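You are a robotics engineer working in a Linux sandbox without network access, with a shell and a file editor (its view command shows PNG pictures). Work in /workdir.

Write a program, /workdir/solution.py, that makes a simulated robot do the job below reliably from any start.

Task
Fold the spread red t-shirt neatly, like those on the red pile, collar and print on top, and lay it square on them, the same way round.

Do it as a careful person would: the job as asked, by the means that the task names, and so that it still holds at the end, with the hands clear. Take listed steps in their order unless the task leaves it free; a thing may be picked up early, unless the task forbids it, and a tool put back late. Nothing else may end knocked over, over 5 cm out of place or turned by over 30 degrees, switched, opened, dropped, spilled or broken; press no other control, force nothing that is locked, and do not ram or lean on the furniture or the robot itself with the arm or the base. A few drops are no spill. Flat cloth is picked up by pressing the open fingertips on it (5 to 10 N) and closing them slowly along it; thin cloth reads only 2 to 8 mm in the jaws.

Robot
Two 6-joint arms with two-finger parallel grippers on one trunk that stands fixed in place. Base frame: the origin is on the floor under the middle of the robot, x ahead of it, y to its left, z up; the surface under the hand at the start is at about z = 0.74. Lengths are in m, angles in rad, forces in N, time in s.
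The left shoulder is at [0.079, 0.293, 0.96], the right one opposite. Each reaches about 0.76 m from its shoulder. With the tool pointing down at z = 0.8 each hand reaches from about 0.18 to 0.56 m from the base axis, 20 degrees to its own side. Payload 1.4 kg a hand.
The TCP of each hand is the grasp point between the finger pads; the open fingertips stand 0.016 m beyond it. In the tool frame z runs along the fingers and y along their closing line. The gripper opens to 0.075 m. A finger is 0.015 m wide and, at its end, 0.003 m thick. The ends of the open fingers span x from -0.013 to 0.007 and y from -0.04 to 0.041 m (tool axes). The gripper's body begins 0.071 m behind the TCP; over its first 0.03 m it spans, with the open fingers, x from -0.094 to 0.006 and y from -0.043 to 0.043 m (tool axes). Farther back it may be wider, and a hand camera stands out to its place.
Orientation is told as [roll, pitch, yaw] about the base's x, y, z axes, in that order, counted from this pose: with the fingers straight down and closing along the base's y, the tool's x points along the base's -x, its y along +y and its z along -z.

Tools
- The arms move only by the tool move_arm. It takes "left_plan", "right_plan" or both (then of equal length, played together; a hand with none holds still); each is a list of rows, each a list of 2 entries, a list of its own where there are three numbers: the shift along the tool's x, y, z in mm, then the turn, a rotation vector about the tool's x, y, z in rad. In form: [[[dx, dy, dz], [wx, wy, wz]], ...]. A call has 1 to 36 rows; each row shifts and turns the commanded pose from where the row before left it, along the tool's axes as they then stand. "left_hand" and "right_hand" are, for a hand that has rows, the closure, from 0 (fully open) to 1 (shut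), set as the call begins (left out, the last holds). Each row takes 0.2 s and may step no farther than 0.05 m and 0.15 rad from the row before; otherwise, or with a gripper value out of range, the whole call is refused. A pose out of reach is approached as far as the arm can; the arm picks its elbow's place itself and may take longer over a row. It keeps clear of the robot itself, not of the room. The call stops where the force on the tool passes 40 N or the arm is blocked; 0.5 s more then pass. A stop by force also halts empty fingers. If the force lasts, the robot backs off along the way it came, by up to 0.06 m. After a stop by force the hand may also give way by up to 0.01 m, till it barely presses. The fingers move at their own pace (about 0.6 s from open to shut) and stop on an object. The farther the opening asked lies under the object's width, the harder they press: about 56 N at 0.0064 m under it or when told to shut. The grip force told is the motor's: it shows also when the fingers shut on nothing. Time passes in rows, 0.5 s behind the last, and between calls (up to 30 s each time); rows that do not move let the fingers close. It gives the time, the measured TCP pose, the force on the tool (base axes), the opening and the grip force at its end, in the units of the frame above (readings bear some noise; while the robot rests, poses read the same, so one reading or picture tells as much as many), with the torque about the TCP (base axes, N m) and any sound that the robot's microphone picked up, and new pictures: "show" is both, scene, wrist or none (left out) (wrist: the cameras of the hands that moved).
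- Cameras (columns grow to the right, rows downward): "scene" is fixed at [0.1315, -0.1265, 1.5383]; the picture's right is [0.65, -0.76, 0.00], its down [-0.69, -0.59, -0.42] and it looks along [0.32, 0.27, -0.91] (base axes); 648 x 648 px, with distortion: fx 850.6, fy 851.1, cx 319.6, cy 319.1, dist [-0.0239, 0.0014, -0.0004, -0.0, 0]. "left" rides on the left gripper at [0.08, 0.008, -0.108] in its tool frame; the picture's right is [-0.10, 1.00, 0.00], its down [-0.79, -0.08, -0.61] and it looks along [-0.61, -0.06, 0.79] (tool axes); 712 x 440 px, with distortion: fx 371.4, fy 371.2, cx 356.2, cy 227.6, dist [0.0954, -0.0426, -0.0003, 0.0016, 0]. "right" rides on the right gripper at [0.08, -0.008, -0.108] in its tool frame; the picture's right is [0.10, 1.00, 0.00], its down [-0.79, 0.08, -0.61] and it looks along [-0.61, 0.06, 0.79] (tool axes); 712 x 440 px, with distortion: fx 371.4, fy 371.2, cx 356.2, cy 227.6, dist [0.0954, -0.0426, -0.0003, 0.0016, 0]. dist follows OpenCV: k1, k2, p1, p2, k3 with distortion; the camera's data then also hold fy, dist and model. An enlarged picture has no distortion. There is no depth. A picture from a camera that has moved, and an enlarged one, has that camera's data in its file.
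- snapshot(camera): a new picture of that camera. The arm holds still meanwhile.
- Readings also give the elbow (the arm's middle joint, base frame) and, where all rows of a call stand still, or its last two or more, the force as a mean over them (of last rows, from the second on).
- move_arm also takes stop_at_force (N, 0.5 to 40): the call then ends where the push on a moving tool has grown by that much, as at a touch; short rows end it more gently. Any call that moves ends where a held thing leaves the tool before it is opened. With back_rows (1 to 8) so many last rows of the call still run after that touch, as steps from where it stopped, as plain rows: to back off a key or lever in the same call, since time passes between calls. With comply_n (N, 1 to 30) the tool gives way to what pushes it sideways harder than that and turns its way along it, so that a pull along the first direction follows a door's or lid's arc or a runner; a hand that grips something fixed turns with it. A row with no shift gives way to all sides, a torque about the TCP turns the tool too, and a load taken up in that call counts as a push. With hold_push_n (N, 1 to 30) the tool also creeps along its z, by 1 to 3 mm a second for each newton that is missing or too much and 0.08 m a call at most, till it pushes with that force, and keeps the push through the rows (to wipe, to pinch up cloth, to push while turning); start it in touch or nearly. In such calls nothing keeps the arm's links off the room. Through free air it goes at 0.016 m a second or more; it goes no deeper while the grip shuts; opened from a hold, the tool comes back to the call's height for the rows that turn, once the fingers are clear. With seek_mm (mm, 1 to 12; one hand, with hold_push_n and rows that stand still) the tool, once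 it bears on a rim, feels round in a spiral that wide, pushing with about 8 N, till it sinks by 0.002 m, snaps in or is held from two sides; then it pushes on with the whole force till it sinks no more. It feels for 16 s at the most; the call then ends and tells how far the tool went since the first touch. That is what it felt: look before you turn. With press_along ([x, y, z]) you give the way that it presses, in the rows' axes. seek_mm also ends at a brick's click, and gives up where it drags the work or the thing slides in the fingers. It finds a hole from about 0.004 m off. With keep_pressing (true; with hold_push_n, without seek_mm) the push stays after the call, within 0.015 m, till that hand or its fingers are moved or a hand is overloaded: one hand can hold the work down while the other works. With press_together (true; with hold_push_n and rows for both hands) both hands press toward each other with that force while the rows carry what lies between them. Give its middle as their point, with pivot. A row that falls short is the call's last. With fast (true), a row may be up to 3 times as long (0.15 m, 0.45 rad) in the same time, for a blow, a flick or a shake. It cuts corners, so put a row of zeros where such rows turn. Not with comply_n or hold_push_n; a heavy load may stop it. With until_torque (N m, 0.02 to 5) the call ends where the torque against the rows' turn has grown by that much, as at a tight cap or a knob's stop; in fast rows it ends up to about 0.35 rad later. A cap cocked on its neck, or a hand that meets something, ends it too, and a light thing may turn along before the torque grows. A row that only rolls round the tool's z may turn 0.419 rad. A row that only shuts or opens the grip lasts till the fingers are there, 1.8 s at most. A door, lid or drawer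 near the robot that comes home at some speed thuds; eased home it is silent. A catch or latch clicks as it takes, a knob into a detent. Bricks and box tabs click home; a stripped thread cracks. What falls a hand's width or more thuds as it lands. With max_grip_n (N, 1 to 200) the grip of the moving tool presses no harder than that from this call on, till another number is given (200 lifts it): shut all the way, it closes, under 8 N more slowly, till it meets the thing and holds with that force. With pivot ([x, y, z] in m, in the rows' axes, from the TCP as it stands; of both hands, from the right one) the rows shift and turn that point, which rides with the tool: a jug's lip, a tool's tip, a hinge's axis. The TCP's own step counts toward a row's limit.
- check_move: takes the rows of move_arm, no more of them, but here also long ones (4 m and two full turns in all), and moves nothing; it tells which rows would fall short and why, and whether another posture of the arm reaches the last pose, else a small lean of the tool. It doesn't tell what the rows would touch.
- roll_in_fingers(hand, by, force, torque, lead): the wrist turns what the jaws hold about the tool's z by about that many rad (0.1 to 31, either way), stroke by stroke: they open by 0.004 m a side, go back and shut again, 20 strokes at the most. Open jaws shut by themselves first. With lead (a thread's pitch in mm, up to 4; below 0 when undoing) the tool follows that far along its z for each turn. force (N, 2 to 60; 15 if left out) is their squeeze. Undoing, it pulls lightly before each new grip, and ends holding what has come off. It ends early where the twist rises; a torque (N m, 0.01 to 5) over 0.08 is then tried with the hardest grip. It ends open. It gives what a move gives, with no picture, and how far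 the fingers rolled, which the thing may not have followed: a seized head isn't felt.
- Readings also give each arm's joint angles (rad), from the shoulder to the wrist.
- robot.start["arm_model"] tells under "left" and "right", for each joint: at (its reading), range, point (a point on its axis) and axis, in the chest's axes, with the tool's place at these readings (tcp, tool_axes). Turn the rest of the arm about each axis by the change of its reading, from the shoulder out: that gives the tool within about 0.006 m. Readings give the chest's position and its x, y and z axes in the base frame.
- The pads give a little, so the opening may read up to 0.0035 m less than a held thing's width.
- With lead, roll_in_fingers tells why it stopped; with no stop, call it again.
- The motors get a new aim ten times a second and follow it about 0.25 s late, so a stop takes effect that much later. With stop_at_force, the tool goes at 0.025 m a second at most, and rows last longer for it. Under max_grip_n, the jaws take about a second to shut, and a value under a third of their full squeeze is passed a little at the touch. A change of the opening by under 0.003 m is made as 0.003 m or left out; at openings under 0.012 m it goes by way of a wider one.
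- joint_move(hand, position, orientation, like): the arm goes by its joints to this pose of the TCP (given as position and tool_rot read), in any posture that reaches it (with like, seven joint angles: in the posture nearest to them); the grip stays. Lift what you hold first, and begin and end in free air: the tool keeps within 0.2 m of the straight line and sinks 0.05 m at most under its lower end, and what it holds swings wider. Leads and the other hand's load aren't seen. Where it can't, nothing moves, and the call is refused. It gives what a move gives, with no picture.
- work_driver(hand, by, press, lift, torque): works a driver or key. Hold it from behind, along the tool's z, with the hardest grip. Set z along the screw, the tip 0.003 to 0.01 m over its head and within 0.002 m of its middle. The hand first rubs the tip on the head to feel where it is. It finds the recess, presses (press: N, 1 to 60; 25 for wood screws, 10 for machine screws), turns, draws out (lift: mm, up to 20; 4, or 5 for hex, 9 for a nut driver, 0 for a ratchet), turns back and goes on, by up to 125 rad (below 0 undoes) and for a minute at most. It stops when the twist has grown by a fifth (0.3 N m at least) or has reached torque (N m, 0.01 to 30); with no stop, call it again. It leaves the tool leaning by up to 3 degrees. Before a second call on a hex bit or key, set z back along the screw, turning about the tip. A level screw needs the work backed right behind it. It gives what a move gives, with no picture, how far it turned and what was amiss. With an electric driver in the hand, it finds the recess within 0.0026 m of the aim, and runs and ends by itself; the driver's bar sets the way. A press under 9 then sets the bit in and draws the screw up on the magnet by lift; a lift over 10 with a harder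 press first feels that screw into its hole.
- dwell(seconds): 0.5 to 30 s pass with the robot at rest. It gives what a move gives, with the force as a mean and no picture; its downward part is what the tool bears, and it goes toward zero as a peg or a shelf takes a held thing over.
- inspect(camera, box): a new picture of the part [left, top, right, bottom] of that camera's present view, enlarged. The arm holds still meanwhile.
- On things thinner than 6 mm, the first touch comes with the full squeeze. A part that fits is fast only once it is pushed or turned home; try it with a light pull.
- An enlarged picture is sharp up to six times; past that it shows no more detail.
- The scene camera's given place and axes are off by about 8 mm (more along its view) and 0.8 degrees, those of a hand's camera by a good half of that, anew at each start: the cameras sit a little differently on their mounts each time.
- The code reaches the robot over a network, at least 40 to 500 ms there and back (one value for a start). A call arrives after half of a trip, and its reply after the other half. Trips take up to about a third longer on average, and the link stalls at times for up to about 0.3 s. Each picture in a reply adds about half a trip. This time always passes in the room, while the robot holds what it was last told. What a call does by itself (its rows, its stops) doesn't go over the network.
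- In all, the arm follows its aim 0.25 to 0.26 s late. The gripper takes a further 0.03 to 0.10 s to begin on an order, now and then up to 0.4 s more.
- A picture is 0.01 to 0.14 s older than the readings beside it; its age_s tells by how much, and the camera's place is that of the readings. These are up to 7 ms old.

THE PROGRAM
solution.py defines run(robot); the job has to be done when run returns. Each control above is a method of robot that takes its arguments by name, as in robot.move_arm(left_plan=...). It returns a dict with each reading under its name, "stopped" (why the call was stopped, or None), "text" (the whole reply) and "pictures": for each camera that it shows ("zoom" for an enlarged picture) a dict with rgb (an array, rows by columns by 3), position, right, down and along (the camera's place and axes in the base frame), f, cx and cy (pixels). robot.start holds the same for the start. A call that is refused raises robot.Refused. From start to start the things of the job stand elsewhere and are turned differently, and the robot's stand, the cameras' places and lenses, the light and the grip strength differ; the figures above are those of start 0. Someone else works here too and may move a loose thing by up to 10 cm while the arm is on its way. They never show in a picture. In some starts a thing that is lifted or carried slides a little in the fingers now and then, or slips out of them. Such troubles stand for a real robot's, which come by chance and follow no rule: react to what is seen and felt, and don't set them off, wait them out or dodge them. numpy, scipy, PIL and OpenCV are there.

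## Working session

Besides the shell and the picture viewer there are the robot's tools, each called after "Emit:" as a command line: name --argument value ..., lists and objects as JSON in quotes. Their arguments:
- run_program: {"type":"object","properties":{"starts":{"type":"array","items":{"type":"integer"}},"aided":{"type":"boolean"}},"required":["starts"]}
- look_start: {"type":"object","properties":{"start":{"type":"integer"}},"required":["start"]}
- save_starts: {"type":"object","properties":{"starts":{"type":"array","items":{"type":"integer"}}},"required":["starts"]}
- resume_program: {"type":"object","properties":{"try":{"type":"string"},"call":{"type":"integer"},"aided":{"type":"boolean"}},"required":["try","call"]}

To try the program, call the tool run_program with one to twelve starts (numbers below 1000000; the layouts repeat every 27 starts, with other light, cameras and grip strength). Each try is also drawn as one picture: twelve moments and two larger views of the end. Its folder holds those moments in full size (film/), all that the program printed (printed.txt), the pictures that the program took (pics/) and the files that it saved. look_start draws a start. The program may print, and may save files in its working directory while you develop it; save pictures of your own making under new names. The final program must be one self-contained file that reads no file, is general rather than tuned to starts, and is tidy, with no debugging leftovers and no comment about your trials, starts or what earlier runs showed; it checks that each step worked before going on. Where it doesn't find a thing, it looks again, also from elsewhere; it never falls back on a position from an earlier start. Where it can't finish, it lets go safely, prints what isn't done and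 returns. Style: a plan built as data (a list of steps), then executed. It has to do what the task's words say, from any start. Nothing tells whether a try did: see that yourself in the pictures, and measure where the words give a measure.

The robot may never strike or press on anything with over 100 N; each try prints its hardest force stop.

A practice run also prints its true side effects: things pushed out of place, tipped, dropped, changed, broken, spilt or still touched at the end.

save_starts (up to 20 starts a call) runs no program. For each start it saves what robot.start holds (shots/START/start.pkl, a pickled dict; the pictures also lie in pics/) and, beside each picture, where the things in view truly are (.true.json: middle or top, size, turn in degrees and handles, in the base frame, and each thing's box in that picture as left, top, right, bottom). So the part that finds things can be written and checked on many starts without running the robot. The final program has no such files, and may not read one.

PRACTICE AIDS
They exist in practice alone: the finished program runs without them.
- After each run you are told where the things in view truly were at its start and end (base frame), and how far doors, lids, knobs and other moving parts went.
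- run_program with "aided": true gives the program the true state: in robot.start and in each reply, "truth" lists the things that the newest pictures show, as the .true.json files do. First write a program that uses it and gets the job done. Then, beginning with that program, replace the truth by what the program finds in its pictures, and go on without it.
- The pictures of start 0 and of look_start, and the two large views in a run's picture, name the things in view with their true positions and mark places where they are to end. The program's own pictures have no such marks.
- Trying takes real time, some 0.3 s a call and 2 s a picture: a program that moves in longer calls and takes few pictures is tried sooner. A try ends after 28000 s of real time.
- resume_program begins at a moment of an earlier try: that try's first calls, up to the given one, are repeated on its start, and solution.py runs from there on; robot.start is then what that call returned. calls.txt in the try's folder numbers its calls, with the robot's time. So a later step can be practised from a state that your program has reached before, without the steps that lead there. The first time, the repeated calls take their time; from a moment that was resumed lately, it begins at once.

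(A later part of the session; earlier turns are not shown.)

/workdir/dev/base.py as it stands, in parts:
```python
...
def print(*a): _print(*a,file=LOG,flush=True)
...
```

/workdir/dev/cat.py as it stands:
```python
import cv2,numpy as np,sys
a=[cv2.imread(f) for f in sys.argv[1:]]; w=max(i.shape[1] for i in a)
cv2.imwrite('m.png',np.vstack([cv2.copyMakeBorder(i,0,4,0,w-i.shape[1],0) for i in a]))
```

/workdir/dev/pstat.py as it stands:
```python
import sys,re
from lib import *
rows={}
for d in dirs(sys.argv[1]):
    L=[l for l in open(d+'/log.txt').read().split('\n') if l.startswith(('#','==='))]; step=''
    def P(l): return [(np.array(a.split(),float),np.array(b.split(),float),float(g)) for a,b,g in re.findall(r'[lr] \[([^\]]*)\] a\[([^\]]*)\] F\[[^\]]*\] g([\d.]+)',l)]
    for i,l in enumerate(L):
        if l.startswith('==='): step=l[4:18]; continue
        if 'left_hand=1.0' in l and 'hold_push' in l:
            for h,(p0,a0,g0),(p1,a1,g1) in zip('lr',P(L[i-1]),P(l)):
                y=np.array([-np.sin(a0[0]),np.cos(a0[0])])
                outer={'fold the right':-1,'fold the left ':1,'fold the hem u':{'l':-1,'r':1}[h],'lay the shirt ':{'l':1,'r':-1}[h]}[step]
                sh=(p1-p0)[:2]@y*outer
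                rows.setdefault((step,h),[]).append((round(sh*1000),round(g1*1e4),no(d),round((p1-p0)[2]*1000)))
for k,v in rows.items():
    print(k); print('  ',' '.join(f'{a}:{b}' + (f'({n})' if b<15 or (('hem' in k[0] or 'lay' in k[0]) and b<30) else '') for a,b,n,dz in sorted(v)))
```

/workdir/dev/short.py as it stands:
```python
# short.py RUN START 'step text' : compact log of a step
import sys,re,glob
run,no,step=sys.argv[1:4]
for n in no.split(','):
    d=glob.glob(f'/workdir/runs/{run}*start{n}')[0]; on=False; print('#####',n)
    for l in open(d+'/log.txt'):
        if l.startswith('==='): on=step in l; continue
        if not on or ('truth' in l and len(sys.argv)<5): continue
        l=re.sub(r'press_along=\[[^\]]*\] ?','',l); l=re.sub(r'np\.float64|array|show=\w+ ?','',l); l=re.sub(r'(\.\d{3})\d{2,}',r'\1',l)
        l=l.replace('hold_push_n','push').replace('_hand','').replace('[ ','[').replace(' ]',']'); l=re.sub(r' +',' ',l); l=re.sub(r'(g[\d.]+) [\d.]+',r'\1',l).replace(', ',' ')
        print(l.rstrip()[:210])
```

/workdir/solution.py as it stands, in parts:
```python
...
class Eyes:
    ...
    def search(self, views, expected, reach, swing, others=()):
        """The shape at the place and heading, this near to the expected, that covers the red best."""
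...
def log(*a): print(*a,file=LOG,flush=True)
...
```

```bash
cd /workdir/dev && python3 dstat.py 025 | tr -d ',' | grep -A1 -E "^10" | grep -v "^--" | sed -E 's/hove.*(pinc)/\1/' ; cd ..; python3 dev/short.py 025 1059 'lay the' t | tail -14 | cut -c1-200;  python3 dev/short.py 025 1059,1060 'push the pile back' t | cut -c1-200
```

```text
1050 pinc [-205 0 0] h[-6 149 -3] hang [-4 26 -213] h[4 159 7] beyo [6 11 -213] h[14 160 -1] drap [197 2 -15] h[17 159 1] gap [48 43] 
      laid neck [114 3] mid [-7 -5] corners [[-115 -99] [95 -127] [108 114] [-110 93]] top 0.813 est [4 -7]
1051 pinc [-208 -13 -9] h[-13 150 -4] hang [5 24 -224] h[-12 168 12] beyo [-4 -4 -214] h[-3 169 -1] drap [204 1 -29] h[-2 168 -2] gap [49 49] 
      laid neck [119 -12] mid [-4 -19] corners [[-104 -117] [97 -152] [102 104] [-109 81]] top 0.81 est [-1 -9]
1052 pinc [-206 6 -5] h[-4 137 -3] hang [14 16 -232] h[3 154 7] beyo [6 -5 -215] h[28 150 -2] drap [211 -51 -27] h[35 142 3] gap [59 50] 
      laid neck [120 -52] mid [-5 -16] corners [[88 -140] [126 74] [-88 103] [-132 -82]] top 0.814 est [-13 -16]
1053 pinc [-195 -5 -4] h[-16 142 2] hang [12 25 -220] h[-6 153 8] beyo [2 0 -214] h[-3 155 -3] drap [210 18 -19] h[-3 149 0] gap [50 52] 
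      laid neck [118 24] mid [-7 7] corners [[-100 -102] [122 -69] [108 115] [-116 98]] top 0.816 est [-11 2]
1054 pinc [-189 1 -4] h[-5 138 6] hang [29 9 -218] h[2 153 5] beyo [20 -4 -211] h[7 154 3] drap [212 -5 -20] h[11 150 3] gap [50 57] 
      laid neck [113 -9] mid [-7 -7] corners [[106 -95] [124 82] [-100 97] [-111 -104]] top 0.825 est [-19 -3]
1055 pinc [-199 -18 -7] h[-16 147 1] hang [11 -4 -225] h[-9 161 7] beyo [4 -19 -219] h[17 156 3] drap [206 -55 -24] h[26 153 5] gap [53 50] 
      laid neck [118 -65] mid [-5 -33] corners [[71 -173] [127 62] [-83 93] [-130 -103]] top 0.81 est [-5 -16]
1056 pinc [-196 -6 -1] h[-13 140 -4] hang [13 28 -220] h[-2 152 7] beyo [22 9 -219] h[31 147 0] drap [223 -32 -19] h[38 144 2] gap [65 43] 
      laid neck [116 -23] mid [-12 -13] corners [[67 -145] [128 56] [-103 103] [-133 -84]] top 0.813 est [-22 -10]
1057 pinc [-201 -10 -3] h[-13 141 8] hang [0 8 -216] h[0 153 5] beyo [5 -5 -215] h[28 152 -1] drap [200 -36 -19] h[39 148 6] gap [56 48] 
      laid neck [111 -26] mid [-10 -8] corners [[81 -136] [122 96] [-93 108] [-129 -78]] top 0.812 est [-6 -14]
1058 pinc [-210 -7 -7] h[-6 146 -1] hang [30 20 -232] h[-2 161 8] beyo [0 5 -222] h[1 162 5] drap [216 1 -22] h[1 158 0] gap [42 51] 
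      laid neck [125 -10] mid [-4 -20] corners [[-101 -126] [123 -112] [113 82] [-112 80]] top 0.821 est [-7 -12]
1059 pinc [-201 -29 -8] h[-21 136 -19] hang [23 16 -224] h[-13 150 15] beyo [10 -22 -211] h[61 130 3] drap [159 -117 -33] h[66 128 1] gap [46 46] 
      laid neck [66 -147] mid [-27 -78] corners [[-19 -235] [128 -45] [-63 67] [-171 -93]] top 0.813 est [-22 -68]
1060 pinc [-212 36 -5] h[-3 179 6] hang [-1 32 -226] h[7 194 2] beyo [-5 25 -222] h[24 193 -1] drap [212 5 -23] h[29 193 5] gap [56 46] 
      laid neck [116 -68] mid [-29 -72] corners [[26 -216] [115 10] [-119 41] [-151 -161]] top 0.812 est [-9 -84]
1061 pinc [-195 2 -5] h[-5 140 1] hang [9 24 -212] h[1 153 7] beyo [6 2 -209] h[12 153 -4] drap [195 2 -13] h[16 152 3] gap [60 53] 
      laid neck [110 1] mid [-8 -8] corners [[103 -100] [121 84] [-110 92] [-115 -100]] top 0.818 est [-5 -4]
 truth in own frame: own [[0.117 0.047] [0.079 -0.129] [0.052 0.002] [0.029 -0.032]] neck [0.106 -0.03] top 0.819 corners [[0.069 -0.146] [0.116 0.09] [-0.078 0.112] [-0.11 -0.092]]
#112 [268.8] n=4 left=0.53 right=0.53 l [0.3 -0.075 0.801] a[-2.04 0.06 0.44] F[3 -4 -1] g0.0355 | r [0.237 -0.215 0.806] a[1.16 -0.01 0.35] F[0 0 -2] g0.0346
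#113 [270.1] n=3 l [0.292 -0.07 0.889] a[-2.04 0.04 0.43] F[-1 2 -2] g0.0354 | r [0.23 -0.213 0.895] a[1.16 -0.01 0.34] F[2 -1 -1] g0.0346
#114 [273.2] n=12 l [0.327 0.442 0.953] a[-1.1 0. -0.] F[-3 -2 -2] g0.0354 | r [0.329 -0.439 0.948] a[1.1 0.01 -0.01] F[-3 2 -2] g0.0346
 * laid shirt [0.371 -0.201 -0.466 0.224 0.191 -0.025]
 truth in own frame: own [[0.117 0.047] [0.079 -0.129] [0.052 0.002] [0.03 -0.033]] neck [0.107 -0.029] top 0.813 corners [[0.07 -0.146] [0.116 0.09] [-0.105 0.104] [-0.129 -0.087]]
#115 [277.2] n=15 l [0.586 -0.109 0.811] a[-1.54 0.54 0.53] F[-8 6 1] g0.0354 | r [0.424 -0.43 0.81] a[1.5 0.01 0.1] F[-2 1 1] g0.0346
 * sides shirt [0.371 -0.201 -0.466 0.224 0.191 -0.025]
#116 [281.0] n=14 l [0.331 0.443 0.948] a[-1.1 0. -0.01] F[-3 -2 -1] g0.0354 | r [0.331 -0.438 0.951] a[1.1 -0.01 0. ] F[2 0 -1] g0.0346
#117 [284.7] n=13 left=0.92 l [0.322 -0.127 0.969] a[-1.06 0.03 0.42] F[1 0 0] g0.007 | r [0.33 -0.441 0.949] a[1.1 0. -0.] F[-1 0 0] g0.0346
#118 [288.3] n=13 right=0.92 l [0.329 0.44 0.951] a[-1.09 0.01 -0. ] F[-5 -3 -2] g0.007 | r [0.288 -0.222 0.97] a[0.33 0. -0.04] F[-1 -2 -2] g0.0052
 * pile 0.5047 shirt [0.397 -0.123 -0.399 0.233 0.197 0.11] pile [0.397 -0.123 -0.399 0.233 0.197 0.11]
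 truth in own frame: own [[0.126 -0.043] [0.076 -0.216] [0.059 -0.084] [0.034 -0.117]] neck [0.111 -0.118] top 0.813 corners [[0.067 -0.232] [0.129 0.0] [-0.091 0.029] [-0.128 -0.16]]
 truth pile [([0.387 -0.128 0.771] -115.0) ([0.365 -0.204 0.75] -119.0)]
##### 1059
#119 [293.1] n=19 right=0.0 r [0.396 0.017 0.759] a[1.57 -0. -0.03] F[0 0 1] g0.075
#120 [295.8] n=10 push=3 r [0.396 0.018 0.751] a[1.57 -0. -0.03] F[1 2 6] g0.0749
#121 [297.2] n=4 push=3 r [0.396 0.018 0.751] a[1.57 -0. -0.03] F[2 2 6] g0.0749
#122 [298.1] n=1 r [0.396 0.016 0.754] a[1.57 0. -0.03] F[2 2 -1] g0.075
#123 [299.1] n=1 r [0.398 0.005 0.758] a[1.58 -0.01 -0.08] F[4 4 -2] g0.075
#124 [301.7] n=9 r [0.4 -0.12 0.762] a[1.57 -0.01 -0.13] F[2 4 -1] g0.075
#125 [304.0] n=8 r [0.396 -0.235 0.765] a[1.58 -0. -0.15] F[5 5 0] g0.075
#126 [306.3] n=8 r [0.394 -0.351 0.765] a[1.57 0.01 -0.16] F[3 2 0] g0.075
#127 [307.8] n=4 r [0.397 -0.3 0.9 ] a[1.57 0.01 -0.16] F[-1 -1 -3] g0.075
#128 [309.3] n=4 l [0.33 0.44 0.951] a[-1.1 0. -0.] F[-2 -1 0] g0.007 | r [0.329 -0.442 0.95] a[1.1 -0. -0.01] F[-1 1 -2] g0.075
#129 [312.9] n=13 right=0.92 l [0.33 0.439 0.949] a[-1.1 -0.01 0. ] F[0 0 0] g0.007 | r [0.325 -0.417 0.97] a[-0.47 0.01 -0.01] F[3 -2 0] g0.0065
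 * pile 0.6764 shirt [0.364 -0.335 -0.173 0.212 0.197 0.107] pile [0.364 -0.335 -0.173 0.212 0.197 0.107]
 truth in own frame: own [[0.177 -0.167] [0.116 -0.24] [0.109 -0.207] [0.085 -0.242]] neck [0.152 -0.227] top 0.81 corners [[0.127 -0.332] [0.173 -0.117] [-0.044 -0.105] [-0.078 -0.282]]
 truth pile [([0.385 -0.466 0.768] -96.0) ([0.357 -0.348 0.75] -103.0)]
##### 1060
#107 [258.3] n=19 right=0.0 r [0.337 0.024 0.759] a[1.57 -0. -0.15] F[1 0 1] g0.0749
#108 [260.9] n=10 push=3 r [0.336 0.023 0.743] a[1.57 -0. -0.15] F[-1 -1 5] g0.0749
#109 [262.3] n=4 push=3 r [0.336 0.023 0.743] a[1.57 -0. -0.15] F[-2 -1 5] g0.0749
#110 [263.3] n=1 r [0.335 0.021 0.749] a[1.57 0.01 -0.16] F[-2 -3 -1] g0.0749
#111 [264.1] n=1 r [0.336 0.002 0.75] a[1.57 -0. -0.15] F[3 5 -2] g0.0749
#112 [266.6] n=9 r [0.338 -0.117 0.752] a[1.57 -0. -0.13] F[2 5 -1] g0.0749
#113 [268.8] n=8 r [0.34 -0.234 0.756] a[1.57 -0.01 -0.14] F[2 4 -1] g0.0749
#114 [271.1] n=8 r [0.339 -0.348 0.758] a[1.57 -0. -0.14] F[0 3 1] g0.0749
#115 [272.8] n=5 r [0.336 -0.302 0.899] a[1.57 0.01 -0.17] F[0 -1 -2] g0.0749
#116 [274.2] n=4 l [0.331 0.44 0.95] a[-1.1 0. 0.] F[1 0 0] g0.0053 | r [0.33 -0.442 0.951] a[1.1 -0. -0.02] F[-4 2 -2] g0.0749
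#117 [277.7] n=13 right=0.92 l [0.33 0.441 0.951] a[-1.1 0. 0.] F[3 2 2] g0.0053 | r [0.271 -0.421 0.97] a[-0.58 0.01 -0.09] F[3 -1 1] g0.0066
 * pile 0.3987 shirt [0.325 -0.468 -0.213 0.228 0.214 0.101] pile [0.325 -0.468 -0.213 0.228 0.214 0.101]
 truth in own frame: own [[0.097 0.015] [0.079 -0.133] [0.009 -0.02] [0.019 -0.118]] neck [0.139 -0.045] top 0.812 corners [[0.126 -0.111] [0.121 0.029] [-0.115 0.016] [-0.108 -0.171]]
 truth pile [([0.339 -0.459 0.771] -93.0) ([0.337 -0.451 0.75] -89.0)]
```

```bash
cd /workdir; python3 dev/short.py 025 1059,1060,1055,1053 'push the pile within' t | grep -v "truth in own" | cut -c1-140 | grep -vE "l \[0\.3[23]"; grep -B3 -A2 ">" runs/025_start1053/log.txt runs/025_start1058/log.txt -h | cut -c1-200
```

```text
##### 1059
 * pile 0.9017 shirt [0.355 0.137 3.246 0.226 0.194 -0. ] pile [0.337 -0.455 0.029 0.224 0.191 0.104]
 truth pile [([0.332 -0.461 0.771] -89.0) ([0.329 -0.458 0.75] -91.0)]
#85 [205.9] n=15 right=0.0 r [0.337 -0.596 0.762] a[-1.57 0. -0.14] F[1 1 1] g0.0746
#86 [208.6] n=10 push=3 r [0.336 -0.595 0.746] a[-1.57 0. -0.14] F[1 -1 4] g0.0746
#87 [210.1] n=4 push=3 r [0.335 -0.595 0.745] a[-1.57 0. -0.14] F[0 0 4] g0.0746
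#88 [210.9] n=1 r [0.333 -0.589 0.749] a[-1.57 -0.02 -0.17] F[2 -3 -2] g0.0746
#89 [211.8] n=1 r [0.338 -0.575 0.753] a[-1.57 0.01 -0.15] F[1 -4 -1] g0.0746
#90 [214.4] n=9 r [0.346 -0.467 0.759] a[-1.58 0.03 -0.11] F[0 -5 4] g0.0746
#91 [216.9] n=9 r [0.34 -0.344 0.76] a[-1.57 0.01 -0.14] F[1 -4 2] g0.0746
#92 [219.2] n=8 r [0.337 -0.235 0.762] a[-1.57 -0. -0.15] F[1 -4 4] g0.0746
#93 [220.1] n=1 r [0.337 -0.234 0.762] a[-1.57 -0. -0.15] F[-1 -6 15] g0.0745
#94 [221.8] n=5 r [0.332 -0.281 0.892] a[-1.57 -0.02 -0.17] F[-1 1 -2] g0.0746
#96 [230.4] n=12 left=0.92 l [0.296 -0.064 0.972] a[-1.03 0.02 0.18] F[-4 6 -3] g0.005 | r [0.329 -0.44 0.947] a[1.1 0.01 0. ] F[0 1 -2] g0.
 * pile 0.648 shirt [0.355 0.137 3.246 0.226 0.194 -0. ] pile [0.365 -0.196 -0.466 0.23 0.194 0.096]
 truth pile [([0.387 -0.128 0.771] -115.0) ([0.365 -0.204 0.75] -119.0)]
##### 1060
 * pile 0.7823 shirt [0.337 0.141 3.11 0.238 0.236 0.069] pile [0.333 -0.465 -0.026 0.224 0.204 0.09]
 truth pile [([0.332 -0.461 0.771] -89.0) ([0.329 -0.458 0.75] -91.0)]
#72 [173.2] n=15 right=0.0 r [0.332 -0.612 0.762] a[-1.56 0. -0.15] F[-1 1 2] g0.0749
#73 [175.8] n=10 push=3 r [0.331 -0.611 0.743] a[-1.56 0. -0.15] F[0 0 3] g0.0749
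#74 [177.1] n=4 push=3 r [0.331 -0.611 0.742] a[-1.56 0. -0.15] F[-1 0 4] g0.0749
#75 [178.0] n=1 r [0.331 -0.609 0.748] a[-1.57 -0.01 -0.16] F[-2 2 -1] g0.0749
#76 [178.9] n=1 r [0.335 -0.589 0.747] a[-1.57 0. -0.15] F[4 -4 -2] g0.0749
#77 [181.3] n=9 r [0.339 -0.476 0.758] a[-1.57 0.03 -0.11] F[1 -4 0] g0.0749
#78 [183.8] n=9 r [0.343 -0.361 0.761] a[-1.57 0.03 -0.12] F[2 -7 7] g0.0749
#79 [186.2] n=9 r [0.328 -0.233 0.759] a[-1.57 -0.01 -0.18] F[2 -1 0] g0.0749
#80 [187.1] n=1 r [0.328 -0.234 0.759] a[-1.56 -0.02 -0.18] F[-3 -2 9] g0.0746
#81 [187.9] n=1 r [0.329 -0.235 0.758] a[-1.56 -0.02 -0.18] F[-4 -2 12] g0.0746
#82 [189.5] n=5 r [0.332 -0.289 0.892] a[-1.57 -0. -0.13] F[0 0 -1] g0.0749
#84 [198.3] n=12 left=0.92 l [0.293 -0.059 0.969] a[-1.04 0.02 0.16] F[-4 7 -3] g0.0063 | r [0.331 -0.44 0.951] a[1.1 -0.01 -0.01] F[-1 0 -1
 * pile 0.6548 shirt [0.337 0.141 3.11 0.238 0.236 0.069] pile [0.328 -0.205 -0.114 0.222 0.212 0.112]
 truth pile [([0.338 -0.121 0.771] -94.0) ([0.336 -0.224 0.75] -104.0)]
##### 1055
 * pile 0.8337 shirt [0.35 0.137 3.176 0.232 0.204 0.006] pile [0.331 -0.458 0.018 0.229 0.196 0.099]
 truth pile [([0.332 -0.461 0.771] -89.0) ([0.329 -0.458 0.75] -91.0)]
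#74 [178.9] n=15 right=0.0 r [0.331 -0.6 0.762] a[-1.57 0.01 -0.15] F[1 0 1] g0.075
#75 [181.5] n=10 push=3 r [0.33 -0.599 0.74] a[-1.57 0. -0.15] F[1 -1 6] g0.075
#76 [182.9] n=4 push=3 r [0.33 -0.599 0.74] a[-1.57 0. -0.15] F[0 2 5] g0.075
#77 [183.7] n=1 r [0.328 -0.596 0.744] a[-1.57 -0.01 -0.16] F[0 0 -2] g0.075
#78 [184.5] n=1 r [0.332 -0.581 0.748] a[-1.57 0.01 -0.15] F[3 -5 -2] g0.075
#79 [186.9] n=9 r [0.337 -0.47 0.752] a[-1.58 0.03 -0.1] F[2 -5 2] g0.075
#80 [189.3] n=9 r [0.335 -0.348 0.756] a[-1.57 0.02 -0.14] F[3 -4 1] g0.075
#81 [191.6] n=8 r [0.333 -0.24 0.759] a[-1.57 0. -0.14] F[1 -5 6] g0.075
#82 [192.4] n=1 r [0.333 -0.24 0.759] a[-1.57 0. -0.14] F[-1 -8 17] g0.0749
#83 [194.0] n=5 r [0.326 -0.279 0.892] a[-1.56 -0.02 -0.2] F[0 0 -2] g0.075
#85 [202.3] n=12 left=0.92 l [0.29 -0.058 0.966] a[-1.04 0.02 0.16] F[-5 7 -4] g0.0063 | r [0.33 -0.44 0.948] a[1.1 0.01 0. ] F[-1 0 -2] g0.
 * pile 0.8629 shirt [0.35 0.137 3.176 0.232 0.204 0.006] pile [0.348 -0.147 -0.129 0.226 0.227 0.104]
 truth pile [([0.353 -0.131 0.771] -94.0) ([0.349 -0.182 0.75] -100.0)]
##### 1053
 * pile 0.8524 shirt [0.344 0.142 3.189 0.229 0.201 0.032] pile [0.324 -0.407 -0.001 0.222 0.201 0.08]
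 truth pile [([0.332 -0.411 0.771] -89.0) ([0.329 -0.408 0.75] -91.0)]
#75 [187.1] n=15 right=0.0 r [0.324 -0.552 0.76] a[-1.57 0. -0.15] F[2 -3 1] g0.0748
#76 [189.8] n=10 push=3 r [0.323 -0.552 0.736] a[-1.57 -0. -0.15] F[-2 1 4] g0.0748
#77 [191.3] n=4 push=3 r [0.323 -0.552 0.736] a[-1.57 -0. -0.15] F[-1 1 5] g0.0748
#78 [192.2] n=1 r [0.323 -0.55 0.743] a[-1.57 -0.01 -0.16] F[3 -4 -2] g0.0748
#79 [193.2] n=1 r [0.326 -0.531 0.744] a[-1.57 0. -0.15] F[2 -2 -2] g0.0748
#80 [195.5] n=8 r [0.331 -0.436 0.75] a[-1.58 0.03 -0.11] F[2 -5 1] g0.0748
#81 [197.9] n=7 r [0.335 -0.345 0.751] a[-1.58 0.04 -0.12] F[-1 1 1] g0.0748
 > stopped in row 7 (right hand): the force on the tool passed its limit at 40 N (the readings are from after the stop); the commanded pose 
#82 [200.3] n=8 r [0.333 -0.247 0.751] a[-1.58 0.03 -0.13] F[0 -4 7] g0.0748
#83 [201.3] n=1 r [0.332 -0.243 0.751] a[-1.58 0.02 -0.14] F[-1 -6 10] g0.0748
#84 [202.2] n=1 r [0.333 -0.243 0.75] a[-1.58 0.02 -0.14] F[1 -6 11] g0.0748
#85 [204.2] n=5 r [0.317 -0.285 0.892] a[-1.55 -0.05 -0.17] F[3 0 -1] g0.0748
#87 [213.0] n=12 left=0.92 l [0.284 -0.06 0.97] a[-1.05 0.03 0.15] F[-3 7 -4] g0.0055 | r [0.33 -0.439 0.95] a[1.1 0.01 -0. ] F[1 -1 -2] g0.
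 * pile 0.9275 shirt [0.344 0.142 3.189 0.229 0.201 0.032] pile [0.334 -0.135 0.026 0.229 0.198 0.13]
 truth pile [([0.345 -0.137 0.771] -87.0) ([0.344 -0.141 0.75] -90.0)]
#79 [193.2] n=1  r [ 0.326 -0.531  0.744] a[-1.57  0.   -0.15] F[2, -2, -2] g0.0748 0.1
#80 [195.5] n=8  r [ 0.331 -0.436  0.75 ] a[-1.58  0.03 -0.11] F[2, -5, 1] g0.0748 0.2
#81 [197.9] n=7  r [ 0.335 -0.345  0.751] a[-1.58  0.04 -0.12] F[-1, 1, 1] g0.0748 0.1
      > stopped in row 7 (right hand): the force on the tool passed its limit at 40 N (the readings are from after the stop); the commanded pose is now the measured one
#82 [200.3] n=8  r [ 0.333 -0.247  0.751] a[-1.58  0.03 -0.13] F[0, -4, 7] g0.0748 0.2
#83 [201.3] n=1  r [ 0.332 -0.243  0.751] a[-1.58  0.02 -0.14] F[-1, -6, 10] g0.0748 0.0
--
#114 [257.7] n=10  r [ 0.328 -0.15   0.748] a[ 1.57 -0.01 -0.13] F[1, 3, 0] g0.0746 0.2
#115 [260.2] n=9  r [ 0.33  -0.279  0.753] a[ 1.57 -0.02 -0.14] F[3, 2, 0] g0.0746 0.0
#116 [262.1] n=9  r [ 0.33  -0.35   0.755] a[ 1.57 -0.02 -0.13] F[-1, 0, 1] g0.0746 0.0
      > stopped in row 7 (right hand): the force on the tool passed its limit at 40 N (the readings are from after the stop); the commanded pose is now the measured one
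#117 [263.1] n=2  r [ 0.328 -0.403  0.75 ] a[ 1.58 -0.01 -0.14] F[0, 2, 1] g0.0746 0.0
#118 [264.7] n=5  r [ 0.323 -0.359  0.901] a[ 1.56  0.01 -0.17] F[0, 0, -3] g0.0746 0.0
```

```bash
cd /workdir; ls runs | sed 's/_start.*//' | uniq -c | tail -12; for r in 017 018 019 020 021; do d=$(ls -d runs/${r}* | head -1); echo $d; tail -n 12 $d/solution.py | grep -A12 -E "^VARIANTS|^def " | tail -n 8 | cut -c1-600; done; python3 - <<'EOF'
import re,glob
for d in sorted(glob.glob('runs/02[24]*')):
    L=open(d+'/log.txt').read(); out=[]
    for step in ('push the pile within','push the pile back'):
        if step not in L: continue
        ls=[l for l in L.split('=== '+step)[1].split('===')[0].split('\n') if l.startswith('#')]
        k=max(i for i,l in enumerate(ls) if 'hold_push' in l)
        z=lambda l:float(re.search(r' r \[([^\]]*)\]',l).group(1).split()[2])
        out.append(f'press {z(ls[k]):.3f} end {1000*(z(ls[k+1])-z(ls[k])):+.0f}')
    print(d[5:],out)
EOF
```

```text
      3 014
     12 015
     12 016
      2 017
     12 018
      2 019
      1 020
      9 021
     12 022
     12 023
     12 024
     12 025
runs/017_start0
def test(job):
    b=job.body
    g=lambda z:{h:Goal([0.3,0.06+s*0.09],z,-s*np.pi/2,0,0.45,care=(2,30,1)) for h,s in SIGN.items()}
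    b.move([g(0.85),g(0.78),g(0.76)],gaps={h:0.04 for h in HANDS})
    job.press(HANDS,6)
    b.wait(HANDS,4,hold_push_n=6,gaps={h:0 for h in HANDS},**job.downward(HANDS))
    b.move([g(0.78)])
PLAN=[('test',test,())]
runs/018_start0
Planner.route=_r; BODY=[None]
_run=run; _init=Job.__init__
def _new(self,robot): _init(self,robot); robot.job=self; BODY[0]=self.body
Job.__init__=_new
def run(robot):
    no=startno(); T.update(VARIANTS[no%len(VARIANTS)] if not isinstance(VARIANTS,dict) else VARIANTS.get(no,{})); log('variant',T)
    _run(Proxy(robot))
VARIANTS={0:dict(),1:dict(dc=0.012,op=0.03,top=0.97,cr_lean=0.8),2:dict(slant=0,dc=0.008,op=0.03,hem_op=0.032,cr_op=0.035),3:dict(dc=0.03,top=1.02,cr_lean=0.2),4:dict(cr_op=0.055,hem_lean=0),5:dict(dc=0.012,op=0.03,dangle=0.015,hem_op=0.032),8:dict(slant=0,dc=0.008,cr_in=0.012,hem_in=0.012),13:dict(dc=0.03,cr_z=0.03,wipe=0.03),17:dict(cr_in=0.03,cr_lean=0.8),21:dict(arc=0.9,cr_op=0.035,cr_in=0.012),22:dict(wipe=0.012,cr_lean=0.2),24:dict(arc=0.6,dangle=0.045)}
runs/019_start4
def _new(self,robot): _init(self,robot); robot.job=self; BODY[0]=self.body
Job.__init__=_new
def run(robot):
    no=startno(); T.update(VARIANTS[no%len(VARIANTS)] if not isinstance(VARIANTS,dict) else VARIANTS.get(no,{})); log('variant',T)
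    if 'plan' in T: PLAN[:]=T['plan'](PLAN)
    _run(Proxy(robot))
VARIANTS=[dict(py=-0.27,plan=lambda P:[P[0],P[7],P[9]])]
runs/020_start17
def _new(self,robot): _init(self,robot); robot.job=self; BODY[0]=self.body
Job.__init__=_new
def run(robot):
    no=startno(); T.update(VARIANTS[no%len(VARIANTS)] if not isinstance(VARIANTS,dict) else VARIANTS.get(no,{})); log('variant',T)
    if 'plan' in T: PLAN[:]=T['plan'](PLAN)
    _run(Proxy(robot))
VARIANTS=[dict(py=-0.27,plan=lambda P:[P[0],P[7],P[9]])]
runs/021_start17
def _new(self,robot): _init(self,robot); robot.job=self; BODY[0]=self.body
Job.__init__=_new
def run(robot):
    no=startno(); T.update(VARIANTS[no%len(VARIANTS)] if not isinstance(VARIANTS,dict) else VARIANTS.get(no,{})); log('variant',T)
    if 'plan' in T: PLAN[:]=T['plan'](PLAN)
    _run(Proxy(robot))
P3=lambda P:[P[0],P[7],P[9]]; VARIANTS={8:dict(py=-0.26,plan=P3),4:dict(py=-0.3,plan=P3),17:dict(py=-0.25,plan=P3),35:dict(py=-0.26,plan=P3,ptilt=-0.1),31:dict(py=-0.3,plan=P3,ptilt=-0.1),44:dict(py=-0.25,plan=P3,ptilt=-0.1),62:dict(py=-0.26,plan=P3,pz=0.01),58:dict(py=-0.3,plan=P3,pz=0.01),71:dict(py=-0.25,plan=P3,pz=0.01)}
022_start1000 ['press 0.736 end +3', 'press 0.738 end +1']
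022_start1001 ['press 0.736 end +0', 'press 0.736 end +0']
022_start1002 ['press 0.737 end +0', 'press 0.737 end +2']
022_start1003 ['press 0.732 end +4', 'press 0.731 end +5']
022_start1004 ['press 0.740 end +0', 'press 0.738 end +1']
022_start1007 ['press 0.736 end +1', 'press 0.739 end +0']
022_start1012 ['press 0.739 end +0', 'press 0.740 end +0']
022_start1016 ['press 0.739 end +3', 'press 0.742 end +1']
022_start1020 ['press 0.738 end +0', 'press 0.737 end +2']
022_start1021 ['press 0.738 end +1', 'press 0.737 end +1']
022_start1023 ['press 0.742 end -2', 'press 0.740 end -1']
022_start999 ['press 0.737 end +1', 'press 0.739 end -1']
024_start1038 ['press 0.740 end -1', 'press 0.742 end -2']
024_start1039 ['press 0.740 end -1', 'press 0.741 end +2']
024_start1040 ['press 0.741 end +2', 'press 0.745 end +0']
024_start1041 []
024_start1042 ['press 0.748 end -1', 'press 0.750 end -2']
024_start1043 ['press 0.737 end +2', 'press 0.739 end -1']
024_start1044 ['press 0.737 end +1', 'press 0.737 end +0']
024_start1045 ['press 0.740 end -1', 'press 0.741 end -1']
024_start1046 ['press 0.734 end +2', 'press 0.734 end +2']
024_start1047 ['press 0.738 end +2', 'press 0.738 end +0']
024_start1048 ['press 0.738 end +1', 'press 0.736 end +2']
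024_start1049 ['press 0.742 end +1', 'press 0.742 end -1']
```

```bash
cd /workdir/dev && BARE=1 python3 stage.py 025 'fold the left' look last 6 0.0015 -0.03,0.53,-0.17,0.18 && cp m.png m1.png && BARE=1 python3 stage.py 025 'fold the hem' look last 6 0.0015 -0.16,0.17,-0.175,0.175 && cp m.png m2.png && python3 cat.py m1.png m2.png; python3 pstat.py 025 | tail -8; grep -h "\* level" ../runs/025*/log.txt | sed -E 's/array//g; s/shirt.*//; s/ +/ /g' | tr -d "(){}',"
```

```text
('fold the hem u', 'l')
   -10:34 -9:23(1060) -9:43 -8:38 -7:63 -6:38 -5:28(1058) -5:29(1050) -5:30 -5:37 -3:41 -2:26(1059)
('fold the hem u', 'r')
   -11:30 -9:33 -7:28(1051) -7:30 -5:25(1055) -5:28(1058) -5:29(1054) -5:39 -4:23(1059) -4:30 -4:40 -3:34
('lay the shirt ', 'l')
   -9:55 -7:56 -7:56 -6:48 -6:53 -6:55 -6:62 -5:19(1057) -5:57 -4:52 -4:73 -3:45 -3:59
('lay the shirt ', 'r')
   -3:43 -3:53 -2:43 -2:46 -2:48 -2:51 -1:50 -1:57 0:48 0:50 0:53 0:55
 * level left: [ 1.34  -0.212 0.004] right: [1.408 0.388 0.826] 
 * level left: [2.576 0.305 2.021] right: [4.915 1.043 3.046] 
 * level left: [ 0.56  0.271 -0.156] right: [ 1.147 0.305 -0.23 ] 
 * level left: [3.901 0.768 1.268] right: [6.419 0.237 1.214] 
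 * level left: [0.033 0.122 1.631] right: [ 1.124 -0.042 0.899] 
 * level left: [5.566 0.469 3.425] right: [5.521 0.09  3.408] 
 * level left: [ 1.599 -0.21  0.4 ] right: [0.157 0.437 0.404] 
 * level left: [5.878 0.61  2.639] right: [4.151 0.673 2.807] 
 * level left: [-0.036 0.036 -0.017] right: [ 0.514 0.395 -0.546] 
 * level left: [4.031 0.718 1.356] right: [ 5.075 -0.437 0.588] 
 * level left: [0.414 0.15  1.549] right: [0.792 0.192 0.87 ] 
 * level left: [ 6.501 -0.04  2.465] right: [4.204 0.123 3.174] 
 * level left: [0.804 0.282 0.544] right: [1.032 0.091 0.511] 
 * level left: [ 6.495 -1.031 0.619] right: [3.934 0.695 2.839] 
 * level left: [1.47  0.368 0.294] right: [ 1.306 0.186 -0.246] 
 * level left: [ 6.504 -0.169 0.438] right: [3.09  0.603 1.858] 
 * level left: [6.701 0.467 0.083] 
 * level left: [1.628 0.026 1.173] right: [ 0.246 -0.394 1.011] 
 * level left: [ 5.535 -0.002 2.67 ] right: [5.128 1.184 4.008] 
 * level left: [-3.586 -0.412 -0.51 ] right: [-0.24  -0.232 0.331] 
 * level left: [ 5.583 -0.907 0.951] right: [5.137 0.479 2.426] 
 * level left: [ 2.458 -0.563 -0.968] right: [ 2.603 -0.091 -0.497] 
 * level left: [4.545 0.982 1.673] right: [0.888 0.244 1.311] 
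 * level left: [-0.463 0.422 1.948] right: [0.763 0.575 2.076] 
 * level left: [5.262 0.91  3.537] right: [ 4.88  -0.363 2.72 ] 
```

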